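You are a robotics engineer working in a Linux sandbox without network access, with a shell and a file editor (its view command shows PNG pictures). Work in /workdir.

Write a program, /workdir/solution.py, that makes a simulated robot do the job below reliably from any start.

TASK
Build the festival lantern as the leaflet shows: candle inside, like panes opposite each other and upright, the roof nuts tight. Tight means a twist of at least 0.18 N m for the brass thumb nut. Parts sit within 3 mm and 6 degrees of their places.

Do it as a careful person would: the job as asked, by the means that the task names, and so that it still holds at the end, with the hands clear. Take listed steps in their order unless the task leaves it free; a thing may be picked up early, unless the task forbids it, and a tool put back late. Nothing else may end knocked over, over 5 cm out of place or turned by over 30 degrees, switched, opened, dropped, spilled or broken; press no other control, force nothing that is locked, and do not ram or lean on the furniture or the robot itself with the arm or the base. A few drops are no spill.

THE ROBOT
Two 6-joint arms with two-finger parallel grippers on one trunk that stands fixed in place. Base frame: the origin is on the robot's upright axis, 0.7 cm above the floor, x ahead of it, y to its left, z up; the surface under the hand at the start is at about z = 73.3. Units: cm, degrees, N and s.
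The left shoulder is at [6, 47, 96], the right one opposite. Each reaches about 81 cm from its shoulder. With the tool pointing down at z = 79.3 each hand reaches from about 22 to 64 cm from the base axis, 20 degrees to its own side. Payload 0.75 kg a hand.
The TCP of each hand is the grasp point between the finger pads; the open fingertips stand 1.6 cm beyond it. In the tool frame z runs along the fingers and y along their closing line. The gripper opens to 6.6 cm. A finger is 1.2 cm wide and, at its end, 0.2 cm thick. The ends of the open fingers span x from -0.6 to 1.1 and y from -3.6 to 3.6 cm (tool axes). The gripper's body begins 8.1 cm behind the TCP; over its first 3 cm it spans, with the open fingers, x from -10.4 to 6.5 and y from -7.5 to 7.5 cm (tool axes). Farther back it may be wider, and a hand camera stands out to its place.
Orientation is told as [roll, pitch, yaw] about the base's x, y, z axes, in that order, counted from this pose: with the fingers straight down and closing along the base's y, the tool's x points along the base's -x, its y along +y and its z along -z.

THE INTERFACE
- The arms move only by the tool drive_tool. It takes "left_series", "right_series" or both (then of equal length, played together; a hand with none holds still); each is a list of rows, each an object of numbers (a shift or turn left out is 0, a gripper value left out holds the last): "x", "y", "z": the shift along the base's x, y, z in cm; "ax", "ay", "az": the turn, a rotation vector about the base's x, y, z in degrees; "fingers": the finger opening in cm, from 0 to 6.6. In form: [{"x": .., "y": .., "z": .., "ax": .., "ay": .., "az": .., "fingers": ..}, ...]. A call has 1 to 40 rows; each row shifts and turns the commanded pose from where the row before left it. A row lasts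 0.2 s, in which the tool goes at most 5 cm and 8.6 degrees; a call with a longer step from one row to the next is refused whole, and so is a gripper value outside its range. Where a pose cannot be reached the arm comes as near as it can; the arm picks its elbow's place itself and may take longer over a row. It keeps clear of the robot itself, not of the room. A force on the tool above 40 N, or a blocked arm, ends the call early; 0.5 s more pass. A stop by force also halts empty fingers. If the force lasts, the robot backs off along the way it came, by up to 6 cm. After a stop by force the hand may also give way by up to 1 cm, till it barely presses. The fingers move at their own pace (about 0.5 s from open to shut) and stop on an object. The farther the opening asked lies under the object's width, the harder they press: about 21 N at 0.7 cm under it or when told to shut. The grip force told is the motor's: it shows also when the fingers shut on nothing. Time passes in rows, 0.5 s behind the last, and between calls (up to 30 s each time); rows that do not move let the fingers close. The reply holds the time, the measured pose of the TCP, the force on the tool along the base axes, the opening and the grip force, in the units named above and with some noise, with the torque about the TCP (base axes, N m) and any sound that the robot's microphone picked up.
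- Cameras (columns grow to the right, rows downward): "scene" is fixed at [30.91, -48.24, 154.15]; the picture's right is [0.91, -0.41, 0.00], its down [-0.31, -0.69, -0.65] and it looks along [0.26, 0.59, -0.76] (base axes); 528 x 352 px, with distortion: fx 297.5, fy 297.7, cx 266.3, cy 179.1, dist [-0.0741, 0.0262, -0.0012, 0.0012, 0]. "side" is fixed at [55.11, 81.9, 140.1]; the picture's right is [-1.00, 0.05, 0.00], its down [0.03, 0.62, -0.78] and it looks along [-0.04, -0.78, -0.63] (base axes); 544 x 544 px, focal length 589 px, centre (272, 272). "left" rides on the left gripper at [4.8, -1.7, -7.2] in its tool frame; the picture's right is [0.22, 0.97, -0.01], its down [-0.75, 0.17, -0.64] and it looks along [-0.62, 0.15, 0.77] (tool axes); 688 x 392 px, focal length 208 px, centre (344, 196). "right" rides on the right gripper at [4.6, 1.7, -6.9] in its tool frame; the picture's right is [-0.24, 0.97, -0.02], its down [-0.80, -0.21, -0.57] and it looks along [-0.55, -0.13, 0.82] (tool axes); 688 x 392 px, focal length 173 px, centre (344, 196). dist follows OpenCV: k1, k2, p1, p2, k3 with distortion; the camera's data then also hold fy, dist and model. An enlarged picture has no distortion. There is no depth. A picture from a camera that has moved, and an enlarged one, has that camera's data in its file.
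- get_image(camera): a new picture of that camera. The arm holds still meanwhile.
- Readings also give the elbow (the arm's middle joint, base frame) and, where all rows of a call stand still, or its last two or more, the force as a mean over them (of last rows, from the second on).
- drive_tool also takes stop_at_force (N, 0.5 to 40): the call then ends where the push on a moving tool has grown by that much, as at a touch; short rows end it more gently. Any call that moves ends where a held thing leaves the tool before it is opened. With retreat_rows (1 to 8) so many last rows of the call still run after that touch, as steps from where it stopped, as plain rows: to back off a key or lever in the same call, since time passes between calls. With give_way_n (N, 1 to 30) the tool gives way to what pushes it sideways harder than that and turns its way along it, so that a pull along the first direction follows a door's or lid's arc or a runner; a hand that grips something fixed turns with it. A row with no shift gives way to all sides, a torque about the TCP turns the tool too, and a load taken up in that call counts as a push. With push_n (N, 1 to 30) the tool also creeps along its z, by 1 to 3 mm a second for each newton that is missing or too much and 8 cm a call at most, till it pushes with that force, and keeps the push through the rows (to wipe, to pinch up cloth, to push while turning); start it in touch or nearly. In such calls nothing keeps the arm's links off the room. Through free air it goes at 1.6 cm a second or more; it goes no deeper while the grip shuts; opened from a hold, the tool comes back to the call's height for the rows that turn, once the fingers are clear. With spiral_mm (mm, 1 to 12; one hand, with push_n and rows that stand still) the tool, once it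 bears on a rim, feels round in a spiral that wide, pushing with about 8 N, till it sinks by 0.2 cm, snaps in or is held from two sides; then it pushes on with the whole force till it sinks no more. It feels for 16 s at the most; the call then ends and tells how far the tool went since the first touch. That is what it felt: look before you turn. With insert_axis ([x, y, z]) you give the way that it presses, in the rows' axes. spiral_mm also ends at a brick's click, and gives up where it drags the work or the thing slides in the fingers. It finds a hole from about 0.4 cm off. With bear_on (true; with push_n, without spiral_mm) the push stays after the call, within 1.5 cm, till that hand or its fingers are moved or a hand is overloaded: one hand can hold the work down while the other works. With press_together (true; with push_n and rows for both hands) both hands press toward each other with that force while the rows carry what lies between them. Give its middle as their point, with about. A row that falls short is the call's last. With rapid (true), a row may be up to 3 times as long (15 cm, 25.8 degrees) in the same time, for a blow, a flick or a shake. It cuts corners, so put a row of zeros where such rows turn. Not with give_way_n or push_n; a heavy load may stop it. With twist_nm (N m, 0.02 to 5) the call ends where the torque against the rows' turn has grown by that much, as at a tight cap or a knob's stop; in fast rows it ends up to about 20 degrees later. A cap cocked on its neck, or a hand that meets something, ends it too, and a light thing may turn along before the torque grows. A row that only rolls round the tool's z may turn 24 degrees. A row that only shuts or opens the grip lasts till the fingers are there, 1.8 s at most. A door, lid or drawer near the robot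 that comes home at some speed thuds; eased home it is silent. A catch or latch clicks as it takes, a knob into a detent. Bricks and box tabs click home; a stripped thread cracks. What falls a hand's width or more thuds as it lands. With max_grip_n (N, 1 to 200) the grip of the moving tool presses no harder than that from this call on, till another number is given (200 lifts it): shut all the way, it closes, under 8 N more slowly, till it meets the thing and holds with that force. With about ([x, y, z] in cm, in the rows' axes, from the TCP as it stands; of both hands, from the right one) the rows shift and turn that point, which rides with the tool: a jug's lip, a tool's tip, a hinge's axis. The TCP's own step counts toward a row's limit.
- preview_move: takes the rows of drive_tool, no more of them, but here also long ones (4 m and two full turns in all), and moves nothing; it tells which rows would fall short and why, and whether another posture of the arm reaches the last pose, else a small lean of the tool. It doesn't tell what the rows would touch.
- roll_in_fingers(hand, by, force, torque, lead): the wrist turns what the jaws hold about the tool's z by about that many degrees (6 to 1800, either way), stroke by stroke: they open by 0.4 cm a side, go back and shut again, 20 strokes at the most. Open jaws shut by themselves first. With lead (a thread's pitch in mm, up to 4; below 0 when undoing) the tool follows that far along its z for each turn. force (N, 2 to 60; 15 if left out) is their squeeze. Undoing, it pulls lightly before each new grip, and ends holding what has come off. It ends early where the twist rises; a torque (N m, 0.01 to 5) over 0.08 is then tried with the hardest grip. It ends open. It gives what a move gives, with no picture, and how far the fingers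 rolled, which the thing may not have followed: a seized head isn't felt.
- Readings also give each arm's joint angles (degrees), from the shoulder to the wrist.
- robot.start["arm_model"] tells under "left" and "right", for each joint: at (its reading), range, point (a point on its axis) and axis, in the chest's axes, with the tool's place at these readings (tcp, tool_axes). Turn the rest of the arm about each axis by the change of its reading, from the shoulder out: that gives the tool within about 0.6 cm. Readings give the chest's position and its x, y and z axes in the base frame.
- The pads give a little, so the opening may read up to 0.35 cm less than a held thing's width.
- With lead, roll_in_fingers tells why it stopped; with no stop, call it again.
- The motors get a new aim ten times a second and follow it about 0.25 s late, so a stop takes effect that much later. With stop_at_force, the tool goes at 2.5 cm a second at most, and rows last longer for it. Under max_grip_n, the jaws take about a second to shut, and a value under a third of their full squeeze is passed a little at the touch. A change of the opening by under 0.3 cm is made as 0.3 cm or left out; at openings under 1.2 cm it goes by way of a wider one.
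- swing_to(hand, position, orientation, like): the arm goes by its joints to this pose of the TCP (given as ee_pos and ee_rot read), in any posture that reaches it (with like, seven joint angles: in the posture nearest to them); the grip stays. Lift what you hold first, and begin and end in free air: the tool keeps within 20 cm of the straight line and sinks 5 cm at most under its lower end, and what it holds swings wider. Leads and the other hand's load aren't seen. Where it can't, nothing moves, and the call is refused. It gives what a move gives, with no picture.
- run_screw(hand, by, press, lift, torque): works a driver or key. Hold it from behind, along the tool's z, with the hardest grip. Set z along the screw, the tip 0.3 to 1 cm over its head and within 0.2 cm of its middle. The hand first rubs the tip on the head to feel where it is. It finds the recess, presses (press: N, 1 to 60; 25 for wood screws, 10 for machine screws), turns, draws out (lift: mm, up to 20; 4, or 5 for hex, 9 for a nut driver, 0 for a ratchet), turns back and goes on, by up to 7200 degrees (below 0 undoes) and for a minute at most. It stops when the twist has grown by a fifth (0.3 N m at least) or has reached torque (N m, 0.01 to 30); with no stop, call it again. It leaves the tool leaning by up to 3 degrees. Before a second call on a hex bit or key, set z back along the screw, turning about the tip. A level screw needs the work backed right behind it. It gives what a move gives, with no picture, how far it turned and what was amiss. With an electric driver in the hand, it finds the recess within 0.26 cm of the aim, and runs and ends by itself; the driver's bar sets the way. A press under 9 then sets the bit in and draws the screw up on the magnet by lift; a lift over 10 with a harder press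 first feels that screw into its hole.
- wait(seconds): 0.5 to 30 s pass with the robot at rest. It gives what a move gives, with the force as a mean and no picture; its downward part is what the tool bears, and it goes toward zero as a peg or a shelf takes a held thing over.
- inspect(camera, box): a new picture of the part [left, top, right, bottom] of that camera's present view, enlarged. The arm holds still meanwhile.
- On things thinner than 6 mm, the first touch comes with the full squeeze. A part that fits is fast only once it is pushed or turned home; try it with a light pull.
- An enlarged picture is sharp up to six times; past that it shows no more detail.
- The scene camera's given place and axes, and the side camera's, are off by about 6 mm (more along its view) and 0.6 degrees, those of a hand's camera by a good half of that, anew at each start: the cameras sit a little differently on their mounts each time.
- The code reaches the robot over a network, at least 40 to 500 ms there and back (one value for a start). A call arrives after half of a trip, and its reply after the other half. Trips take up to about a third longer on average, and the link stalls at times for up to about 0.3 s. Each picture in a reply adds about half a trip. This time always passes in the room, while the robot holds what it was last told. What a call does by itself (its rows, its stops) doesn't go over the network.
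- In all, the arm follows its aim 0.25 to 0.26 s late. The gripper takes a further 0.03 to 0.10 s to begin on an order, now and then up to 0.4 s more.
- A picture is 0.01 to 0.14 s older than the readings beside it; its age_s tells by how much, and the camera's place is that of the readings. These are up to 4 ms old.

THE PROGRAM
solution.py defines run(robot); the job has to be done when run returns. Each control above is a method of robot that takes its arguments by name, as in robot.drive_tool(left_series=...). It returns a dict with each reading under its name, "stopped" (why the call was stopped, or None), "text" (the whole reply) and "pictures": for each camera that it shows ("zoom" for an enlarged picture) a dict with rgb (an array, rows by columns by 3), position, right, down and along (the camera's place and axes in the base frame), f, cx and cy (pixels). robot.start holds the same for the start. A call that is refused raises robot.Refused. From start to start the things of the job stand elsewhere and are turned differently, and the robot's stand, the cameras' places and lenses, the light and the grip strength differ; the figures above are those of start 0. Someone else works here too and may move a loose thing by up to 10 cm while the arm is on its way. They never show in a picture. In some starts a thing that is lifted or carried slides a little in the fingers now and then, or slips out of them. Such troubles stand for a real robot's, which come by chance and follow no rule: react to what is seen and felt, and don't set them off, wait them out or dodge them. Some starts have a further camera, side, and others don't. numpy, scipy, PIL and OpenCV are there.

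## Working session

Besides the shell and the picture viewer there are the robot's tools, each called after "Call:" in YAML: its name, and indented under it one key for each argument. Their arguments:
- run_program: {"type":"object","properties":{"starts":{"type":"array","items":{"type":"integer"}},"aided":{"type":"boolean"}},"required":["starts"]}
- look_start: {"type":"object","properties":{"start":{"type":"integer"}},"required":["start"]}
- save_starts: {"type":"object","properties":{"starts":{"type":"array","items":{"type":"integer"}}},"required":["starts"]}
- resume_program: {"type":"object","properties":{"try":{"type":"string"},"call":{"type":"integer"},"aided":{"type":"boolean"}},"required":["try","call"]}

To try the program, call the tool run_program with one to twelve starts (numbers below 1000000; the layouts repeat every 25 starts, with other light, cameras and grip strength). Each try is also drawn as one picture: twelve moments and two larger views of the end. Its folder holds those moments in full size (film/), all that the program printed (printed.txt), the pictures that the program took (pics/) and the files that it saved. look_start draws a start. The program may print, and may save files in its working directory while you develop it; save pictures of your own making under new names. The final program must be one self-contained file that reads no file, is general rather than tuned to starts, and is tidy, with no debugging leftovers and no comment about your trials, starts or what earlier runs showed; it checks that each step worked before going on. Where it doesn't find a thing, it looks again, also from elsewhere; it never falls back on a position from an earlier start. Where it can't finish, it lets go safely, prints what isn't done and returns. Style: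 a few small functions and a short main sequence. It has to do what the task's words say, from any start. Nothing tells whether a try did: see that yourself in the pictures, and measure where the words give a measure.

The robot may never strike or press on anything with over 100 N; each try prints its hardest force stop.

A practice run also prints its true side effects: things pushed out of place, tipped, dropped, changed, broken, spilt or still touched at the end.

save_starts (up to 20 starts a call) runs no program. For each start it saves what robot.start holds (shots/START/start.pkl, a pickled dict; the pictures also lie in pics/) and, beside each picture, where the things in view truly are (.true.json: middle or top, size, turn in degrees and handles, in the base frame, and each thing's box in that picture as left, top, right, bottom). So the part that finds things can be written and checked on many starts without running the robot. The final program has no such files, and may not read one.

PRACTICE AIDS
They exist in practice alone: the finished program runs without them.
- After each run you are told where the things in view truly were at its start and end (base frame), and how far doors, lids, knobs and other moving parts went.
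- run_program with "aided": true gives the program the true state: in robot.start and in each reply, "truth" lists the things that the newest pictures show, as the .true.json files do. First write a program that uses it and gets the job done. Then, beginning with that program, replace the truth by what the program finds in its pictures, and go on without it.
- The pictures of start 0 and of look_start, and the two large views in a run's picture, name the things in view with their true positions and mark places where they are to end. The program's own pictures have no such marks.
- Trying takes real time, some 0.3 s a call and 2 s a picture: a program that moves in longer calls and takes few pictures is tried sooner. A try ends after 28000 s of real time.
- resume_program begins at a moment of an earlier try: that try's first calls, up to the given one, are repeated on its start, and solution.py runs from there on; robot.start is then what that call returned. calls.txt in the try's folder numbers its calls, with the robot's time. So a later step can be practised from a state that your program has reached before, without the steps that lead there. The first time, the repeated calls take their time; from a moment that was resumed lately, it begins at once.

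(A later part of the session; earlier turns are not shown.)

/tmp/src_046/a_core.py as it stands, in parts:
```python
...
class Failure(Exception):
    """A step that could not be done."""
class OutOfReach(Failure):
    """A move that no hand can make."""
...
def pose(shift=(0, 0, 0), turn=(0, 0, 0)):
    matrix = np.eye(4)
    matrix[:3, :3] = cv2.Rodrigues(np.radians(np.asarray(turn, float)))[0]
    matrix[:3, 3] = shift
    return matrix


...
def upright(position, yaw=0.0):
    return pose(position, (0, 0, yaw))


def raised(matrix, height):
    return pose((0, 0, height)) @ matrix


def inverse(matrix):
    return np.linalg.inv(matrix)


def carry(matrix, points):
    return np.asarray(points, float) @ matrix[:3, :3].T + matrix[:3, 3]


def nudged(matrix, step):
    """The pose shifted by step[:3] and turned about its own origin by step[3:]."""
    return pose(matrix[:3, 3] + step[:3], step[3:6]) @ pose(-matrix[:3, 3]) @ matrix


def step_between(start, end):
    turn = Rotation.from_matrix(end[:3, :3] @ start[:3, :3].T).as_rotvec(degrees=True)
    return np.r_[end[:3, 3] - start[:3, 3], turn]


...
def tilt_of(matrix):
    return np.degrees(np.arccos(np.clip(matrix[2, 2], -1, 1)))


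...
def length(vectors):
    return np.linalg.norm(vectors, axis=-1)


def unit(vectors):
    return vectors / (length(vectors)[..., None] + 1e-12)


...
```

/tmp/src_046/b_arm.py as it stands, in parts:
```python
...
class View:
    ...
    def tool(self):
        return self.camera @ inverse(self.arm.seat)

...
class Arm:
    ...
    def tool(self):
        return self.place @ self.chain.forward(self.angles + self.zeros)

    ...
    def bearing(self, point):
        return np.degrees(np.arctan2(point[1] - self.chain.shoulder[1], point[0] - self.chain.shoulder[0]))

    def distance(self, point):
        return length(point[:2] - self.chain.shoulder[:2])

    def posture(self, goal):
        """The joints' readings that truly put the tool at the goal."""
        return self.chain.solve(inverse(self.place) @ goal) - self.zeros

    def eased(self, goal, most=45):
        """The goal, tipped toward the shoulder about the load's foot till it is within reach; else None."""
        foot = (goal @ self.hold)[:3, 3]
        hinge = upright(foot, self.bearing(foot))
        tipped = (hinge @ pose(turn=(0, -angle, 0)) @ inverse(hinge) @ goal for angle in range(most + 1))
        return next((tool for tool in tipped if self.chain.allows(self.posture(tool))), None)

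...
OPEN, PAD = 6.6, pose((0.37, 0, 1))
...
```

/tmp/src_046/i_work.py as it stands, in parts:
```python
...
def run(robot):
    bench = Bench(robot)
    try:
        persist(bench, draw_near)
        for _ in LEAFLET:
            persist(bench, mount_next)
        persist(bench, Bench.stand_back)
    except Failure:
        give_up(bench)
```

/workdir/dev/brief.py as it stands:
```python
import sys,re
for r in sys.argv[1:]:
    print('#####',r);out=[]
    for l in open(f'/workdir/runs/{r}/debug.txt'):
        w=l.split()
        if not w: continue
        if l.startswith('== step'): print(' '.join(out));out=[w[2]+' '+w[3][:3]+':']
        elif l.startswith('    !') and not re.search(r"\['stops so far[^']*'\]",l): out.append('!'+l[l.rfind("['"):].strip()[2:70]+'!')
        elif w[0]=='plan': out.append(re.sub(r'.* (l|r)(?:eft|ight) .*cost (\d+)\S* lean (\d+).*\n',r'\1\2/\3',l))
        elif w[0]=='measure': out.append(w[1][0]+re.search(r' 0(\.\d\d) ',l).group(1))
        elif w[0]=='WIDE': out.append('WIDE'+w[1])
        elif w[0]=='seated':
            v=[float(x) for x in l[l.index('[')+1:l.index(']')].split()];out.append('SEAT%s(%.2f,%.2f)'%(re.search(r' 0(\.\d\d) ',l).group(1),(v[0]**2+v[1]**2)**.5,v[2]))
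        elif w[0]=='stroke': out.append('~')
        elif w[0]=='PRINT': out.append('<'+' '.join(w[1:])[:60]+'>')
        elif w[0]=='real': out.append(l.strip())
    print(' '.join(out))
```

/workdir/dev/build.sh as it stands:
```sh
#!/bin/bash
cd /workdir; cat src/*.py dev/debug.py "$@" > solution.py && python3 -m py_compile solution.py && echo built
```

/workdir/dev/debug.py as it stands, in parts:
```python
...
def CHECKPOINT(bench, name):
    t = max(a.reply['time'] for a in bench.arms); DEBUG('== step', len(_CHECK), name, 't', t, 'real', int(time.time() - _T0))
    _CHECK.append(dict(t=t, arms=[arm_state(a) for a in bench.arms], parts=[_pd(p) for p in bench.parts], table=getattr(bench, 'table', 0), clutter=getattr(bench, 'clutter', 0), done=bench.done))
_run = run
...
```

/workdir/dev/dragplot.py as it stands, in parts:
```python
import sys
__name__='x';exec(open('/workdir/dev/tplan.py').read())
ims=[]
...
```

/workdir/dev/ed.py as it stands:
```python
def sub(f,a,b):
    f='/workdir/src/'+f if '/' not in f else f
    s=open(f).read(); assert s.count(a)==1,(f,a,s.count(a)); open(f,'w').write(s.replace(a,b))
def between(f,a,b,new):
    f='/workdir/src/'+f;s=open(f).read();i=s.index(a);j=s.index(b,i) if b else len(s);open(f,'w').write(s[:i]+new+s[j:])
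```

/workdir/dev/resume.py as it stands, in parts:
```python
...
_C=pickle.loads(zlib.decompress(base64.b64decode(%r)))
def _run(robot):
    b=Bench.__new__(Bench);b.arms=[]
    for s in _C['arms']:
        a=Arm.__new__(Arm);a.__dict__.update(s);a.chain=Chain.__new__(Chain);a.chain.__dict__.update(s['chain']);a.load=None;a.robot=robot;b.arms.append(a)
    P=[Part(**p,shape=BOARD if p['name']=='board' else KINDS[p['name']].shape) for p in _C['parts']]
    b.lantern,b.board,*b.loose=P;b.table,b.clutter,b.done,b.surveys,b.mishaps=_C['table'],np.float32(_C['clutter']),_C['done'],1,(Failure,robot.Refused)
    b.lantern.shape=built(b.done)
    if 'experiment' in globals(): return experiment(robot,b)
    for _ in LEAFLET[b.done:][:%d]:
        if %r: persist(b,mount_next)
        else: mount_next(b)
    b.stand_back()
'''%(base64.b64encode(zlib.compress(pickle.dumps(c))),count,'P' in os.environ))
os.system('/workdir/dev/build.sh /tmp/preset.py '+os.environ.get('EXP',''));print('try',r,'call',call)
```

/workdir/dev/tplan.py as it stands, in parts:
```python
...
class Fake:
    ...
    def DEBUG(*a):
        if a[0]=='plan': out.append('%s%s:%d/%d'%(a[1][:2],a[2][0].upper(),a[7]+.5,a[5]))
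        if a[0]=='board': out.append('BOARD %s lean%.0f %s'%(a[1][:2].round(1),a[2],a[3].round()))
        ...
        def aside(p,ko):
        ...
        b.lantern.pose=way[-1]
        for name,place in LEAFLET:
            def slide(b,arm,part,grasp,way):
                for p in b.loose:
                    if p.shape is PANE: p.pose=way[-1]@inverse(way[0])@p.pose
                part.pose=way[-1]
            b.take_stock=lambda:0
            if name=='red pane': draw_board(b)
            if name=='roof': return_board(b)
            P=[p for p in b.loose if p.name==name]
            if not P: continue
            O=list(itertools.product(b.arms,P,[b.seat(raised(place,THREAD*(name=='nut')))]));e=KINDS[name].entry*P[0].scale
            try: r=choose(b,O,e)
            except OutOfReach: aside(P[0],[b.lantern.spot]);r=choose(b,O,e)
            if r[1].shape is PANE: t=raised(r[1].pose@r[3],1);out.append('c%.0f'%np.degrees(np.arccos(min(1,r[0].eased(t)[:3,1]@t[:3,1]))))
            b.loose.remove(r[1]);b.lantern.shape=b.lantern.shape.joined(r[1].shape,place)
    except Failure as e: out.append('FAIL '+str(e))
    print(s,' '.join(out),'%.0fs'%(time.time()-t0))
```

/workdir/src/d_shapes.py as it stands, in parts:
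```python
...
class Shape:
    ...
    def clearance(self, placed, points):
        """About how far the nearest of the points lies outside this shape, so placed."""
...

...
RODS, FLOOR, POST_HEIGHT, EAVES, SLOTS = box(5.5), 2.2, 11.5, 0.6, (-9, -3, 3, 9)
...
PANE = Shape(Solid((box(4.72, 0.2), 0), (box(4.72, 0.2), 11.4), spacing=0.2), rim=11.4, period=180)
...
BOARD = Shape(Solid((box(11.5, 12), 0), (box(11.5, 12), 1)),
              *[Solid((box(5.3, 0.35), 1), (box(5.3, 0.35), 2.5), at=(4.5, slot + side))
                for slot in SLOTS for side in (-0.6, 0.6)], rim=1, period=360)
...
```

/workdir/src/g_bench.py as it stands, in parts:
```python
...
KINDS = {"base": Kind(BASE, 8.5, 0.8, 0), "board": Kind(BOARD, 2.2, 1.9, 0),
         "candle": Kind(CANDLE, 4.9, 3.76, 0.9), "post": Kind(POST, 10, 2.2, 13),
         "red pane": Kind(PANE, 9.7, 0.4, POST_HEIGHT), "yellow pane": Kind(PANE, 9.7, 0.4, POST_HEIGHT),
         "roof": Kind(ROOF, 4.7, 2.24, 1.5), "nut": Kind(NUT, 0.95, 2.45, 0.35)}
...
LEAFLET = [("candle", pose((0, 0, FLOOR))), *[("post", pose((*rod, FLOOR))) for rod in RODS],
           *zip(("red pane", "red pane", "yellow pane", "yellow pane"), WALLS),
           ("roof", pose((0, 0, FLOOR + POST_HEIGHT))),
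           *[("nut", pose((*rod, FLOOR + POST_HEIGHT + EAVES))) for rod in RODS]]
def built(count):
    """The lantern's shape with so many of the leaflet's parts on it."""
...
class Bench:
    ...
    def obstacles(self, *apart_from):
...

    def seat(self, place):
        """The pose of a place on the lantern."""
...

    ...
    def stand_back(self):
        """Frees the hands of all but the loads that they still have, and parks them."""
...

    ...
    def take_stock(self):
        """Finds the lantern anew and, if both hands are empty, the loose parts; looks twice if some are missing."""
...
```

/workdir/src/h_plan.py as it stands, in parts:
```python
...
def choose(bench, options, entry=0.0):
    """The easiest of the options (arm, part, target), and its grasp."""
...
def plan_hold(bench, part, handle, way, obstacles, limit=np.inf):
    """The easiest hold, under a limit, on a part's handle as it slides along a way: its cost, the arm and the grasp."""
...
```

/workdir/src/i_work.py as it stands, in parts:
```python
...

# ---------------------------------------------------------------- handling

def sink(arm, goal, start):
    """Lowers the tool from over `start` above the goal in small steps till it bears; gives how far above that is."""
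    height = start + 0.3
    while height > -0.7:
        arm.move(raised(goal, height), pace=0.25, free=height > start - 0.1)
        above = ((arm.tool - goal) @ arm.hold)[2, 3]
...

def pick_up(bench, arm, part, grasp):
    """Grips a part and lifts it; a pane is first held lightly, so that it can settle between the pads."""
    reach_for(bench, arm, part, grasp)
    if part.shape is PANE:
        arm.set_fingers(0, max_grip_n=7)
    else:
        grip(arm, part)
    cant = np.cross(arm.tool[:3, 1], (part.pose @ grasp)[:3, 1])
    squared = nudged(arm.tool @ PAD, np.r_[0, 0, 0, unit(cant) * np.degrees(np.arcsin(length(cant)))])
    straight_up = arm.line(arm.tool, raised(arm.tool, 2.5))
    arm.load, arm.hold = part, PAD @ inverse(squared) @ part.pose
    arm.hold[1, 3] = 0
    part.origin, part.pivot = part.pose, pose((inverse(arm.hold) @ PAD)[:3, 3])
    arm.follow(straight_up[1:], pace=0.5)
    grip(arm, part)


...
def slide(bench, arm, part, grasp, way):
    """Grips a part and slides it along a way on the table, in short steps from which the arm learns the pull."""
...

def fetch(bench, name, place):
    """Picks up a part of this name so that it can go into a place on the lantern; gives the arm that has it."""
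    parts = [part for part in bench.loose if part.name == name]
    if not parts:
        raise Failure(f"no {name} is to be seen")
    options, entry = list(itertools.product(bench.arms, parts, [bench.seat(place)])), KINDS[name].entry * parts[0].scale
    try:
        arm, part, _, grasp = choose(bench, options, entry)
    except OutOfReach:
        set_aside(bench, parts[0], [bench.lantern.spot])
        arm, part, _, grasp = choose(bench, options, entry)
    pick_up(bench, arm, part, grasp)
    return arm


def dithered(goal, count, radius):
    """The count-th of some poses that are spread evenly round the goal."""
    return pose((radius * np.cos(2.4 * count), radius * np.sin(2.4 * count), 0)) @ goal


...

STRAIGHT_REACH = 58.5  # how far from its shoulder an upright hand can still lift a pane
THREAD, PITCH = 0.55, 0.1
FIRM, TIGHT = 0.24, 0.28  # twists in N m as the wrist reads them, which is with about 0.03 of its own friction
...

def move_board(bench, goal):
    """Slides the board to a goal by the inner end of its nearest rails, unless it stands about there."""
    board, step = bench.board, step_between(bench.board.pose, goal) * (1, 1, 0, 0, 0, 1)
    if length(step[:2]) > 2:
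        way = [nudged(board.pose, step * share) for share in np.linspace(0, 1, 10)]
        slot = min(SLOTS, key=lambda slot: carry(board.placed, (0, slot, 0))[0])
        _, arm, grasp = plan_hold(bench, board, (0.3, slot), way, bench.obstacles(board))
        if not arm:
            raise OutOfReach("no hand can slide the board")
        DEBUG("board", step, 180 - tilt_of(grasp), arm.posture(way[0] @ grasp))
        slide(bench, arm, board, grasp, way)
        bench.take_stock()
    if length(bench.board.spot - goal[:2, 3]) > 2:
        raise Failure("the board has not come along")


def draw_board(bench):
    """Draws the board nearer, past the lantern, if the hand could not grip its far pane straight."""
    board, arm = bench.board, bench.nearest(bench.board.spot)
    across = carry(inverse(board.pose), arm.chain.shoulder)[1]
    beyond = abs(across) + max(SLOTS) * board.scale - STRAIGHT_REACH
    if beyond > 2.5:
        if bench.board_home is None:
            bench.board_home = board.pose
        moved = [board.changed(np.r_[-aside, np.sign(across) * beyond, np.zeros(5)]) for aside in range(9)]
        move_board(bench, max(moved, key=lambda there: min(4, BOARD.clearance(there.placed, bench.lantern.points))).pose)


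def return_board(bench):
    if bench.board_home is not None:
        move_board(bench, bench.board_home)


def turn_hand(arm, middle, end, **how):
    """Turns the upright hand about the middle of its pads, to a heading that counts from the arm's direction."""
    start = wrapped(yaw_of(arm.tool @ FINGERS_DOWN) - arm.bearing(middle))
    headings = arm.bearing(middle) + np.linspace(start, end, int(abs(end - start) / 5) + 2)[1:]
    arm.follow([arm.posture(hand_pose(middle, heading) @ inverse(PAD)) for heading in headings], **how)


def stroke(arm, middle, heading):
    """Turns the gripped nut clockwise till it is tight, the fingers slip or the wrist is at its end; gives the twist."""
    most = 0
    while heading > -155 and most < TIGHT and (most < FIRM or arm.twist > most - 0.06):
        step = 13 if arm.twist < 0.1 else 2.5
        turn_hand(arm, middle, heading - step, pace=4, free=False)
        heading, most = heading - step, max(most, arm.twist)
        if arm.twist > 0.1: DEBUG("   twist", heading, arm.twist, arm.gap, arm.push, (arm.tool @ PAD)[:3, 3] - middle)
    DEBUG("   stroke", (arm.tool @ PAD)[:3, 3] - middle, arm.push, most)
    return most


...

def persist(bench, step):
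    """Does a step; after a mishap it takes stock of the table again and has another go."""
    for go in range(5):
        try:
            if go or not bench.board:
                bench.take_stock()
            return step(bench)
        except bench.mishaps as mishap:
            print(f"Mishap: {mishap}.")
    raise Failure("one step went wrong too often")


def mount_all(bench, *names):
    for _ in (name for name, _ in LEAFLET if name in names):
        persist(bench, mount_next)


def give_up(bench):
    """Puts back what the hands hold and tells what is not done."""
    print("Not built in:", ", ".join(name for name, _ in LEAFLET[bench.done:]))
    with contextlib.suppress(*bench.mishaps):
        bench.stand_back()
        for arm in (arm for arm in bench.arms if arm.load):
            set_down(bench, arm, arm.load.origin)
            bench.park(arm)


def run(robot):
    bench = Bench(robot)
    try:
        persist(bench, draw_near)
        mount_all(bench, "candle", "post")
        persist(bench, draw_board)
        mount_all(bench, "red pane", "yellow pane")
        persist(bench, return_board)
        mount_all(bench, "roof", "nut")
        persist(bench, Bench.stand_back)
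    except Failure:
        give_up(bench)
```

View /tmp/s.png

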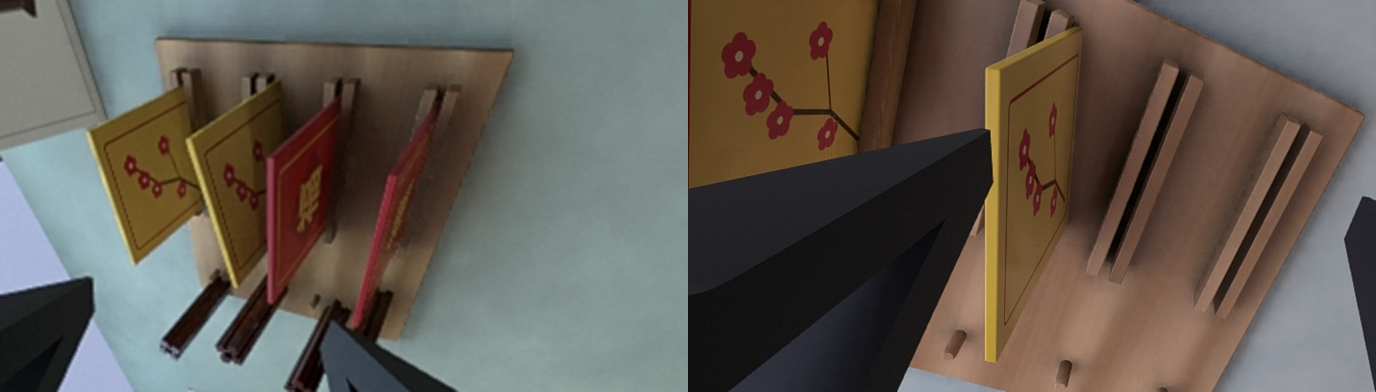

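```bash
cd /workdir && cat > /tmp/e.py <<'E'
exec(open('/workdir/dev/ed.py').read())
between('i_work.py','def move_board(','def turn_hand(','')
between('i_work.py','def fetch(','def dithered(','''def move_board(bench, goal):
    """Slides the board to a goal by the empty rails next to its middle."""
    board, step = bench.board, step_between(bench.board.pose, goal) * (1, 1, 0, 0, 0, 1)
    way = [nudged(board.pose, step * share) for share in np.linspace(0, 1, 10)]
    slot = min(SLOTS[1:3], key=lambda slot: carry(board.placed, (0, slot, 0))[0])
    _, arm, grasp = plan_hold(bench, board, (0.5, slot), way, bench.obstacles(board))
    if not arm:
        raise OutOfReach("no hand can slide the board")
    DEBUG("board", step, 180 - tilt_of(grasp), arm.posture(way[0] @ grasp))
    slide(bench, arm, board, grasp, way)
    bench.take_stock()
    if length(bench.board.spot - goal[:2, 3]) > 2:
        raise Failure("the board has not come along")


def draw_board(bench, arm, pane):
    """Draws the board toward the arm's shoulder, clear of the lantern, till the pane can be gripped straight."""
    board, pull = bench.board, max(3, arm.distance(pane.spot) - STRAIGHT_REACH)
    if bench.board_home is None:
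        bench.board_home = board.pose
    shifts = carry(pose(turn=(0, 0, arm.bearing(pane.spot))), [(-pull, aside * arm.sign, 0) for aside in range(6)])
    shift = max(shifts, key=lambda shift: min(3, BOARD.clearance(board.placed, bench.lantern.points - shift)))
    move_board(bench, pose(shift) @ board.pose)


def fetch(bench, name, place):
    """Picks up a part of this name so that it can go into a place on the lantern; gives the arm that has it."""
    parts = [part for part in bench.loose if part.name == name]
    if not parts:
        raise Failure(f"no {name} is to be seen")
    options, entry = list(itertools.product(bench.arms, parts, [bench.seat(place)])), KINDS[name].entry * parts[0].scale
    try:
        arm, part, _, grasp = choose(bench, options, entry)
    except OutOfReach:
        set_aside(bench, parts[0], [bench.lantern.spot])
        arm, part, _, grasp = choose(bench, options, entry)
    if length(cant(arm.eased(raised(part.pose @ grasp, 1)), part.pose @ grasp)) > JAMMING_CANT:
        with contextlib.suppress(OutOfReach):
            draw_board(bench, arm, part)
            return fetch(bench, name, place)
    pick_up(bench, arm, part, grasp)
    return arm


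''')
sub('i_work.py','''STRAIGHT_REACH = 58.5  # how far from its shoulder an upright hand can still lift a pane
''','')
sub('i_work.py','''- handling

''','''- handling

STRAIGHT_REACH = 59  # how far from its shoulder an upright hand can still lift a pane
JAMMING_CANT = 9  # a pane that is gripped more askew than this jams in its rails


''')
sub('i_work.py','''def pick_up(''','''def cant(tool, straight):
    """The turn that would make the tool's fingers close along the same line as in the straight pose."""
    sine = np.cross(tool[:3, 1], straight[:3, 1])
    return unit(sine) * np.degrees(np.arcsin(length(sine)))


def pick_up(''')
sub('i_work.py','''    cant = np.cross(arm.tool[:3, 1], (part.pose @ grasp)[:3, 1])
    squared = nudged(arm.tool @ PAD, np.r_[0, 0, 0, unit(cant) * np.degrees(np.arcsin(length(cant)))])
''','''    squared = nudged(arm.tool @ PAD, np.r_[0, 0, 0, cant(arm.tool, part.pose @ grasp)])
''')
between('i_work.py','def mount_all(','def give_up(','')
sub('i_work.py','''def persist(''','''def tidy_up(bench):
    """Puts the board back if it was drawn near, and takes the hands away."""
    if bench.board_home is not None:
        move_board(bench, bench.board_home)
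    bench.stand_back()


def persist(''')
between('i_work.py','        mount_all(bench, "candle"','    except Failure:\n        give_up','''        for _ in LEAFLET:
            persist(bench, mount_next)
        persist(bench, tidy_up)
''')
s=open('/workdir/dev/tplan.py').read()
i=s.index('        for name,place in LEAFLET:');j=s.index('    except Failure as e')
s=s[:i]+'''        def slide(b,arm,part,grasp,way):
            for p in b.loose:
                if p.shape is PANE: p.pose=way[-1]@inverse(way[0])@p.pose
            part.pose=way[-1]
        def pick_up(b,arm,part,g):
            if part.shape is PANE: out.append('c%.0f'%length(cant(arm.eased(raised(part.pose@g,1)),part.pose@g)))
            b.loose.remove(part)
        def set_aside(b,p,ko): aside(p,ko)
        b.take_stock=lambda:0
        for name,place in LEAFLET:
            if any(p.name==name for p in b.loose): fetch(b,name,raised(place,THREAD*(name=='nut')))
            b.done+=1;b.lantern.shape=built(b.done)
        if b.board_home is not None: move_board(b,b.board_home)
'''+s[j:]
open('/workdir/dev/tplan.py','w').write(s)
sub('/workdir/dev/resume.py','b.lantern.shape=built(b.done)','b.lantern.shape=built(b.done);b.board_home=_C.get("home")')
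sub('/workdir/dev/resume.py','    b.stand_back()\n','    tidy_up(b)\n')
sub('/workdir/dev/debug.py','done=bench.done))','done=bench.done, home=bench.board_home))')
E
python3 /tmp/e.py; export OMP_NUM_THREADS=1; (python3 dev/tplan.py 17 20 4 19 > /tmp/p1.txt 2>&1 &  python3 dev/tplan.py 24 18 22 23 > /tmp/p2.txt 2>&1; wait); cat /tmp/p1.txt /tmp/p2.txt
cat > exp/fixboard.py <<'E'

_P=_C['parts'][1]
_P['pose']=upright((59.39,25.95,72.9),-97)
E
P=1 EXP=exp/fixboard.py python3 dev/resume.py 042_start17 8
```

```text
17 drag 13 l lean5 ->[30.   5.2] turn 22 nuts1 room 4.5 walls0 [aside nuR:0/4 [ 31. -26.]] caR:0/23 poL:0/0 poL:5/10 poL:0/1 poL:20/23 reL:0/2 c0 reL:0/9 c0 yeL:5/11 c1 yeL:0/116 BOARD [-8.6  3.7] lean5 [-21.  54.  61.  -5.  64.  79.] yeL:0/5 c1 roR:5/6 nuR:0/0 nuR:0/0 nuR:25/43 nuR:5/14 BOARD [ 8.6 -3.7] lean5 [-21.  38.  94.  -7.  48.  82.] 7s
20 drag 11 r lean15 ->[29.2  4.9] turn -10 nuts0 room 3.2 walls0 caR:0/0 poL:0/1 poL:5/6 poL:0/1 poL:15/19 reL:0/4 c0 reL:0/4 c0 yeL:0/2 c0 yeL:0/47 BOARD [-3.8  1.5] lean5 [-17.  46.  77.  -6.  57.  91.] yeL:0/3 c1 roR:0/4 nuR:0/6 nuR:0/6 nuR:10/26 nuR:20/48 BOARD [ 3.8 -1.5] lean5 [-17.  40.  90.  -6.  50.  92.] 6s
4 drag 14 l lean25 ->[29.9  4.3] turn -0 nuts0 room 2.3 walls0 caR:0/9 poL:0/2 poL:10/13 poL:0/2 poL:0/1 reL:0/2 c0 reL:10/14 c0 yeL:0/1 c0 yeL:20/30 c1 roR:10/11 nuR:0/11 nuR:0/11 nuR:15/42 nuR:15/42 7s
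19 drag 15 l lean5 ->[30.  4.] turn 53 nuts2 room 3.2 walls0 [aside nuL:0/6 [31. 27.]] [aside nuR:0/6 [ 31. -26.]] caR:0/15 poL:5/6 poL:0/0 poL:0/1 poL:0/2 reL:0/2 c0 reL:0/2 c0 yeL:0/3 c0 yeL:15/28 c2 roR:40/43 nuR:0/0 nuL:0/6 nuR:15/24 nuR:0/6 7s
24 drag 12 l lean20 ->[30.  4.] turn 9 nuts1 room 2.7 walls0 [aside nuR:0/9 [ 31. -26.]] caR:0/10 poL:5/5 poL:0/0 poL:0/1 poL:15/20 reL:0/2 c0 reL:0/2 c0 yeL:0/5 c1 yeL:0/69 BOARD [-5.2  2.6] lean5 [-23.  49.  70.  -6.  60.  87.] yeL:0/4 c1 roR:0/0 nuR:0/4 nuR:5/14 nuR:20/47 nuR:0/4 BOARD [ 5.2 -2.6] lean5 [-23.  40.  89.  -6.  50.  88.] 7s
18 drag 4 l lean5 ->[30.   4.2] turn 10 nuts0 room 2.6 walls0 [aside caR:30/36 [ 31. -26.]] caR:0/10 poL:5/5 poL:0/0 poL:0/0 poL:0/2 reL:0/2 c0 reL:0/2 c0 yeL:0/4 c1 yeL:5/59 BOARD [-4.8  1.7] lean5 [-18.  46.  74.  -5.  59.  73.] yeL:0/5 c1 roR:15/16 nuR:0/12 nuR:10/32 nuR:20/54 nuR:0/12 BOARD [ 4.8 -1.7] lean5 [-18.  37.  90.  -6.  51.  74.] 7s
22 drag 8 l lean5 ->[29.1  3.8] turn 38 nuts0 room 3.5 walls0 caR:0/0 poL:10/12 poL:0/1 poL:0/1 poL:0/2 reL:0/2 c0 reL:20/30 c1 yeL:0/3 c0 yeL:0/3 c0 roR:30/31 nuR:0/0 nuR:10/10 nuR:15/17 nuR:0/0 6s
23 drag 15 l lean5 ->[30.1  5.6] turn 53 nuts1 room 2.6 walls0 [aside nuL:0/13 [31. 29.]] caR:0/0 poL:5/6 poL:0/0 poL:0/2 poL:0/1 reL:0/2 c0 reL:25/53 c5 yeL:0/3 c0 yeL:0/3 c0 roR:35/38 nuR:0/0 nuL:0/0 nuR:20/41 nuR:0/0 7s
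built
try 042_start17 call 576
```

Call:
resume_program:
  try: "042_start17"
  call: 576

```text
start 17: the program ran to its end; ended at 3785 s after 902 calls; force stops 0; side effects: none; picture: runs/047_start17/film.png
truly, at the start (base frame, cm): lantern base middle [54.6, -0.3, 81.1], turned -101.0 degrees; grooved post middle [51.2, 33.8, 80.2], turned -10.0 degrees; grooved post middle [55.4, 36.3, 80.2], turned -40.0 degrees; grooved post middle [62.4, 33.6, 80.2], turned 97.0 degrees; grooved post middle [70.2, 35.1, 80.2], turned -120.0 degrees; red lantern pane middle [49.8, 22.4, 80.1], turned -98.0 degrees; yellow lantern pane middle [60.0, 20.5, 80.1], turned -85.0 degrees; red lantern pane middle [56.1, 21.5, 80.1], turned -98.0 degrees; yellow lantern pane middle [68.7, 19.8, 80.1], turned -98.0 degrees; battery candle middle [55.3, -39.1, 76.9], turned 66.0 degrees; lantern roof middle [62.6, -24.2, 76.2], turned -88.0 degrees; brass thumb nut middle [39.5, -7.9, 74.0], turned 132.0 degrees; brass thumb nut middle [51.4, -20.7, 74.0], turned 108.0 degrees; brass thumb nut middle [44.8, -23.5, 74.0], turned 107.0 degrees; brass thumb nut middle [48.9, -40.9, 74.0], turned 43.0 degrees; small socket wheel middle [35.9, 67.0, 74.8], turned -130.0 degrees
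truly, at the end (base frame, cm): lantern base middle [29.9, 5.7, 81.1], turned -72.0 degrees; grooved post middle [37.3, 1.9, 81.5], turned -72.0 degrees; grooved post middle [22.6, 9.5, 81.5], turned -72.0 degrees; grooved post middle [33.7, 13.0, 81.5], turned 19.0 degrees; grooved post middle [26.1, -1.7, 81.5], turned -163.0 degrees; red lantern pane middle [28.2, 11.2, 81.4], turned 18.0 degrees; yellow lantern pane middle [24.4, 3.8, 81.4], turned 108.0 degrees; red lantern pane middle [31.8, 0.0, 81.4], turned 18.0 degrees; yellow lantern pane middle [35.5, 7.4, 81.4], turned 108.0 degrees; lantern roof middle [29.8, 5.7, 90.7], turned -73.0 degrees; brass thumb nut middle [37.2, 1.9, 89.2], turned 149.0 degrees; brass thumb nut middle [22.6, 9.5, 89.2], turned 100.0 degrees; brass thumb nut middle [26.1, -1.7, 89.2], turned -67.0 degrees; brass thumb nut middle [33.7, 13.0, 89.2], turned 58.0 degrees; white melon seed dish middle [47.9, -55.0, 74.8], turned -2.0 degrees; small socket wheel middle [35.9, 67.0, 74.8], turned -130.0 degrees
Mishap: the right arm was stopped: stopped in row 6 (right hand): the held thing left the tool; the commanded pose is now the measured one.
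```

```bash
cd /workdir; python3 dev/brief.py 047_start17; grep -E "^board|dragged|^stock|PRINT|stud end|grip board" runs/047_start17/debug.txt | cut -c1-200; cat dev/nutlog.py
```

```text
##### 047_start17

0 yel: l133/5 b.64 b.65 l16/0 y.72 y.78 b.58 y.59 b.59 SEAT.79(0.02,-0.00)
1 roo: r11/10 r.76 r.81 b.62 r.68 b.63 SEAT.60(0.06,0.00)
2 nut: r5/5 n.69 n.76 b.58 b.70 n.73 n.76 n.79 ~ ~ b.58 SEAT.57(0.01,0.01)
3 nut: r31/25 n.68 n.71 !stopped in row 6 (right hand): the held thing left the tool; the com! <Mishap: the right arm was stopped: stopped in row 6 (right h>
4 nut: r31/25 n.72 n.70 b.57 WIDE0.76 b.84 n.74 n.72 n.76 ~ ~ b.57 SEAT.63(0.04,0.02)
5 nut: r10/5 n.70 n.68 b.58 b.70 n.63 n.69 n.77 ~ ~ b.56 SEAT.61(0.03,0.03)
6 nut: r0/0 n.74 n.74 b.57 WIDE0.52 b.60 n.75 n.75 n.74 ~ ~ b.57 SEAT.56(0.04,0.07) b.64 b.64 real 2709
board [-8.26  3.57  0.    0.    0.    0.  ] 5.00 [ -22.68   54.89   58.55    1.04   69.27 -106.59]
  grip board 2.00 2.01
   dragged [ 0.23 -0.12  0.2  -0.18 -0.45 -0.11] 2.00
   dragged [ 0.18 -0.12  0.21 -0.11 -0.24 -0.22] 2.00
   dragged [ 0.06 -0.09  0.2   0.09 -0.28  0.14] 2.00
   dragged [ 0.13 -0.12  0.2   0.11 -0.36  0.02] 2.00
   dragged [-0.   -0.08  0.18 -0.03 -0.2  -0.19] 2.00
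   dragged [ 0.07 -0.07  0.17 -0.19 -0.16 -0.19] 2.00
   dragged [ 0.1  -0.12  0.2  -0.37 -0.22 -0.19] 2.00
   dragged [ 0.09 -0.09  0.18 -0.28 -0.43  0.1 ] 2.00
   dragged [ 0.18 -0.11  0.19 -0.12 -0.24  0.15] 2.00
stock 1.06 [('base', [30.1, 5.3, 73.0]), ('board', [51.4, 29.5, 72.8]), ('roof', [63.0, -24.1, 73.2]), ('yellow pane', [60.3, 23.6, 73.5]), ('nut', [45.2, -23.7, 72.9]), ('nut', [51.8, -20.8, 73.0]), 
  stud end 0.42
PRINT Mishap: the right arm was stopped: stopped in row 6 (right hand): the held thing left the tool; the commanded pose is now the measured one.
stock 1.06 [('base', [30.1, 5.4, 72.9]), ('board', [51.5, 29.5, 72.8]), ('nut', [45.2, -23.8, 73.0]), ('nut', [51.7, -20.8, 73.0]), ('nut', [50.6, -41.1, 73.2])]
  stud end 0.32
  stud end 0.39
  stud end 0.35
board [ 7.91 -3.52  0.    0.   -0.   -0.29] 5.00 [ -22.42   39.5    89.75    1.65   53.69 -108.21]
  grip board 2.00 2.01
   dragged [-0.08  0.01 -0.11  0.18  0.33 -0.09] 2.00
   dragged [-0.14  0.06 -0.12  0.09  0.02  0.09] 2.00
   dragged [ 0.05 -0.01 -0.1   0.09  0.1   0.04] 2.00
   dragged [-0.04  0.03 -0.09  0.14  0.08  0.06] 2.00
   dragged [-0.02  0.05 -0.07  0.22  0.15  0.21] 2.00
   dragged [-0.08 -0.05 -0.08 -0.23  0.01  0.02] 2.00
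   dragged [-0.04  0.02 -0.06  0.09  0.25 -0.08] 2.00
   dragged [-0.06 -0.01 -0.07 -0.17  0.08 -0.15] 2.00
   dragged [ 0.05  0.02 -0.08  0.21  0.1  -0.04] 2.00
stock 1.06 [('base', [29.8, 5.3, 72.9]), ('board', [59.5, 26.0, 72.8])]
import sys,re
for r in sys.argv[2:]:
    on=False;out=[];n=0
    for l in open(f'/workdir/runs/{r}/debug.txt'):
        w=l.split()
        if not w: continue
        num=lambda: [float(x) for x in l[l.index('[')+1:l.index(']')].split()]
        if l.startswith('== step'):
            on=w[3]=='nut'
        if not on: continue
        if w[0]=='plan': n=0;print('\n',r,w[2],w[w.index('lean')+1],end='')
        if w[:2]==['.','fit']: f=w[2]
        if w[:2]==['measure','base']: b=num();ba=w[2]
        if w[:2]==['measure','nut']: m=num();ma=w[2]
        if w[0]=='seen':
            n+=1
            if n<=int(sys.argv[1]): print('\n  f%s base %s %.2f %.2f %.2f nut %s %.2f %.2f %.2f r%.1f %.1f |'%(f,ba,*b[:3],ma,*m[:5]),end='')
        if w[0]=='down' and n<=int(sys.argv[1]): v=num();print(' (%.2f %.2f %.2f %.0f)'%(*v,float(w[-1])),end='')
```

View /workdir/runs/047_start17/film.png

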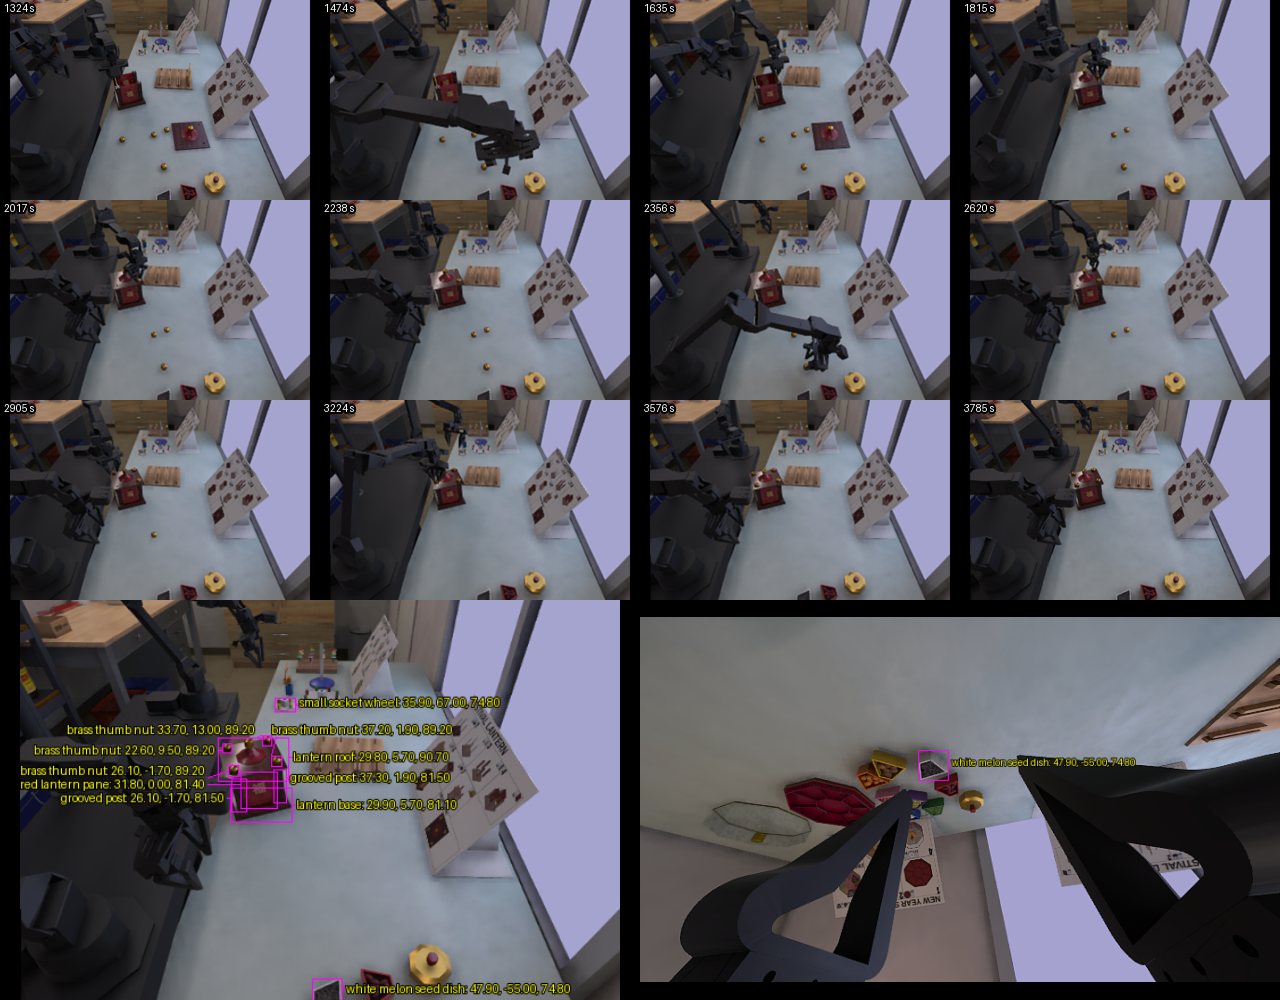

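```bash
cd /workdir && python3 dev/nutlog.py 2 047_start17 | cut -c1-900; echo; grep -B9 -m1 "held thing left" runs/047_start17/debug.txt | cut -c1-190; grep -E "twist|stroke" runs/047_start17/debug.txt | cut -c1-70 | head -40; grep "== step" runs/047_start17/debug.txt
```

```text
 047_start17 right 5.00
  f45 base 0.70 -0.10 0.03 -0.00 nut 0.73 0.00 -0.02 -0.02 r0.0 -0.0 | (-0.06 -0.05 1.12 0) (-0.10 -0.03 0.39 1) (-0.01 0.01 0.38 -1) (0.03 0.06 0.39 3) (0.06 0.09 0.42 6) (-0.17 0.20 0.84 -2) (-0.02 0.10 0.85 0) (-0.04 -0.06 0.16 0) (-0.03 -0.09 0.02 0) (-0.01 -0.08 0.03 1) (0.00 -0.09 0.03 3)
 047_start17 right 25.00
 047_start17 right 25.00
  f71 base 0.84 -0.17 0.04 -0.08 nut 0.74 0.04 0.03 0.03 r0.1 0.2 | (-0.15 -0.09 0.66 0) (-0.02 0.29 1.14 -0) (-0.00 0.10 0.32 2) (0.00 0.11 0.32 0) (0.02 0.13 0.32 4) (0.11 0.22 0.32 9) (0.16 -0.02 1.04 -2) (0.01 -0.07 0.69 -0) (-0.06 -0.09 0.32 0) (-0.03 -0.02 0.24 -0) (-0.00 0.05 -0.06 7)
 047_start17 right 5.00
  f88 base 0.70 -0.10 0.09 -0.02 nut 0.63 0.09 0.00 -0.38 r-0.1 0.1 | (-0.40 0.19 0.23 -2) (-0.46 0.12 0.29 -3) (-0.46 0.11 0.30 -1) (0.02 -0.07 0.38 1) (0.03 -0.07 0.39 5) (0.33 -0.16 1.40 -2) (0.28 -0.16 0.77 1) (0.20 -0.17 0.55 -0) (0.20 -0.13 0.41 4) (0.24 -0.06 0.41 6) (0.10 -0.04 1.19 -1) (0.09 -0.15 0.46 -0) (0.08 0.08 0.93 -1) (0.09 0.04 0.54 0) (0.07 0.01 0.38 4) (0.07 -0.01 0.39 3) (0.04 0.05 1.20 -2) (-0.05 0.06 1.16 0) (-0.03 0.09 0.99 -0) (-0.09 -0.08 0.15 -0) (-0.11 -0.08 -0.00 3) (-0.09 -0.07 -0.01 8)
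 047_start17 right 0.00
  f105 base 0.60 0.01 -0.01 -0.04 nut 0.75 0.02 -0.03 0.06 r-0.1 -0.2 | (0.05 0.13 1.09 2) (-0.06 -0.03 0.82 -0) (-0.01 0.09 0.64 1) (-0.08 0.00 0.35 7) (-0.04 -0.02 0.76 -3) (0.08 -0.07 0.76 -1) (0.04 -0.03 0.67 1) (0.02 -0.04 0.31 1) (0.02 -0.02 0.01 2) (0.03 -0.00 0.00 11)

    . fit 56
  measure nut 0.71 [-0.03  0.01 -0.    0.    0.   -0.  ] [ 49.58 -41.04  73.21]
    . t2176.9 r n5 [ 50.41 -41.11  76.98] lag[ 0.14  0.51  0.06  0.11 -0.44  0.11] gap 4.40 0N F[-4.8, -0.6, 1.9] T0.04  
    . t2178.9 r n5 [ 50.39 -41.03  76.2 ] lag[ 0.04  0.54  0.75  0.1  -0.47  0.07] gap 4.40 0N F[1.1, -0.1, 2.1] T0.01  
    . t2180.9 r n5 [ 50.21 -41.    75.31] lag[-0.13  0.67  0.06  0.08  0.1  -0.02] gap 4.40 0N F[-0.1, -0.7, 1.3] T0.07  
    . t2182.7 r n4 [ 50.47 -41.04  75.  ] lag[-0.03  0.5   0.17 -0.03 -0.41  0.26] gap 4.40 0N F[-4.4, -0.3, 1.5] T0.01  
  at grasp [0.13 0.   0.03 0.16 0.02 0.15] 1.50
    . t2184.2 r n1 [ 50.54 -41.01  74.98] lag[-0.09  0.48  0.16  0.01 -0.31 -0.23] gap 2.51 33N F[-2.5, 0.3, 1.2] T0.01  
  grip nut 2.51 2.60
    ! t2187.1 r n6 [ 50.51 -41.01  77.18] lag[ 0.01 -1.23  0.6  -0.05  0.01  0.1 ] gap 0.00 24N F[-2.6, 0.4, -0.6] T0.02 STOPPED stopped in row 6 (right hand): the held thing left the tool; 
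   twist -87 0.16 2.54 -1.00 [0.27 0.16 0.22]
   twist -89.50 0.21 2.54 -2.50 [0.27 0.15 0.22]
   twist -92.00 0.19 2.54 -3.70 [0.24 0.11 0.21]
   twist -94.50 0.16 2.54 1.70 [0.18 0.09 0.22]
   twist -110.00 0.30 2.51 -0.30 [0.1  0.06 0.23]
   stroke [0.1  0.06 0.23] -0.30 0.30
   twist 147 0.31 2.54 0.30 [ 0.15 -0.04  0.26]
   stroke [ 0.15 -0.04  0.26] 0.30 0.31
   twist -74 0.13 2.48 -0.40 [ 0.06  0.14 -0.05]
   twist -76.50 0.17 2.48 -3.60 [ 0.06  0.14 -0.05]
   twist -79.00 0.15 2.48 -0.20 [ 0.07  0.14 -0.05]
   twist -81.50 0.25 2.48 -0.70 [ 0.07  0.13 -0.05]
   twist -84.00 0.33 2.51 -1.70 [ 0.08  0.13 -0.05]
   stroke [ 0.08  0.13 -0.05] -1.70 0.33
   twist 147 0.45 2.51 -0.60 [ 0.05 -0.09  0.07]
   stroke [ 0.05 -0.09  0.07] -0.60 0.45
   twist -89.50 0.25 2.51 0.00 [-0.1   0.08 -0.11]
   twist -92.00 0.28 2.51 -0.30 [-0.09  0.08 -0.11]
   stroke [-0.09  0.08 -0.11] -0.30 0.28
   twist 147 0.38 2.51 -0.80 [-0.12  0.05 -0.03]
   stroke [-0.12  0.05 -0.03] -0.80 0.38
   twist -100 0.26 2.54 0.00 [-0.23  0.07  0.16]
   twist -102.50 0.26 2.54 0.70 [-0.21  0.08  0.17]
   twist -105.00 0.21 2.54 -0.30 [-0.22  0.1   0.17]
   twist -107.50 0.13 2.54 -0.80 [-0.22  0.1   0.16]
   stroke [-0.22  0.1   0.16] -0.80 0.26
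   twist 147 0.41 2.51 0.60 [-0.04  0.02  0.09]
   stroke [-0.04  0.02  0.09] 0.60 0.41
== step 0 yellow pane t 1328.50 real 0
== step 1 roof t 1654.00 real 243
== step 2 nut t 1747.00 real 313
== step 3 nut t 2148.40 real 955
== step 4 nut t 2332.10 real 1078
== step 5 nut t 2737.60 real 1561
== step 6 nut t 3165.70 real 2062
```

```bash
cd /workdir && python3 - <<'E'
exec(open('/workdir/dev/ed.py').read())
sub('i_work.py','step = 13 if arm.twist < 0.1 else 2.5','step = 13 if arm.twist < 0.1 and heading < start - 14 else 2.5')
sub('i_work.py','''    most = 0
    while heading''','''    start, most = heading, 0
    while heading''')
E
dev/build.sh; cp -r src /tmp/src_048; free -m
```

```text
built
               total        used        free      shared  buff/cache   available
Mem:            3984         325        3721          13         123        3659
Swap:              0           0           0
```

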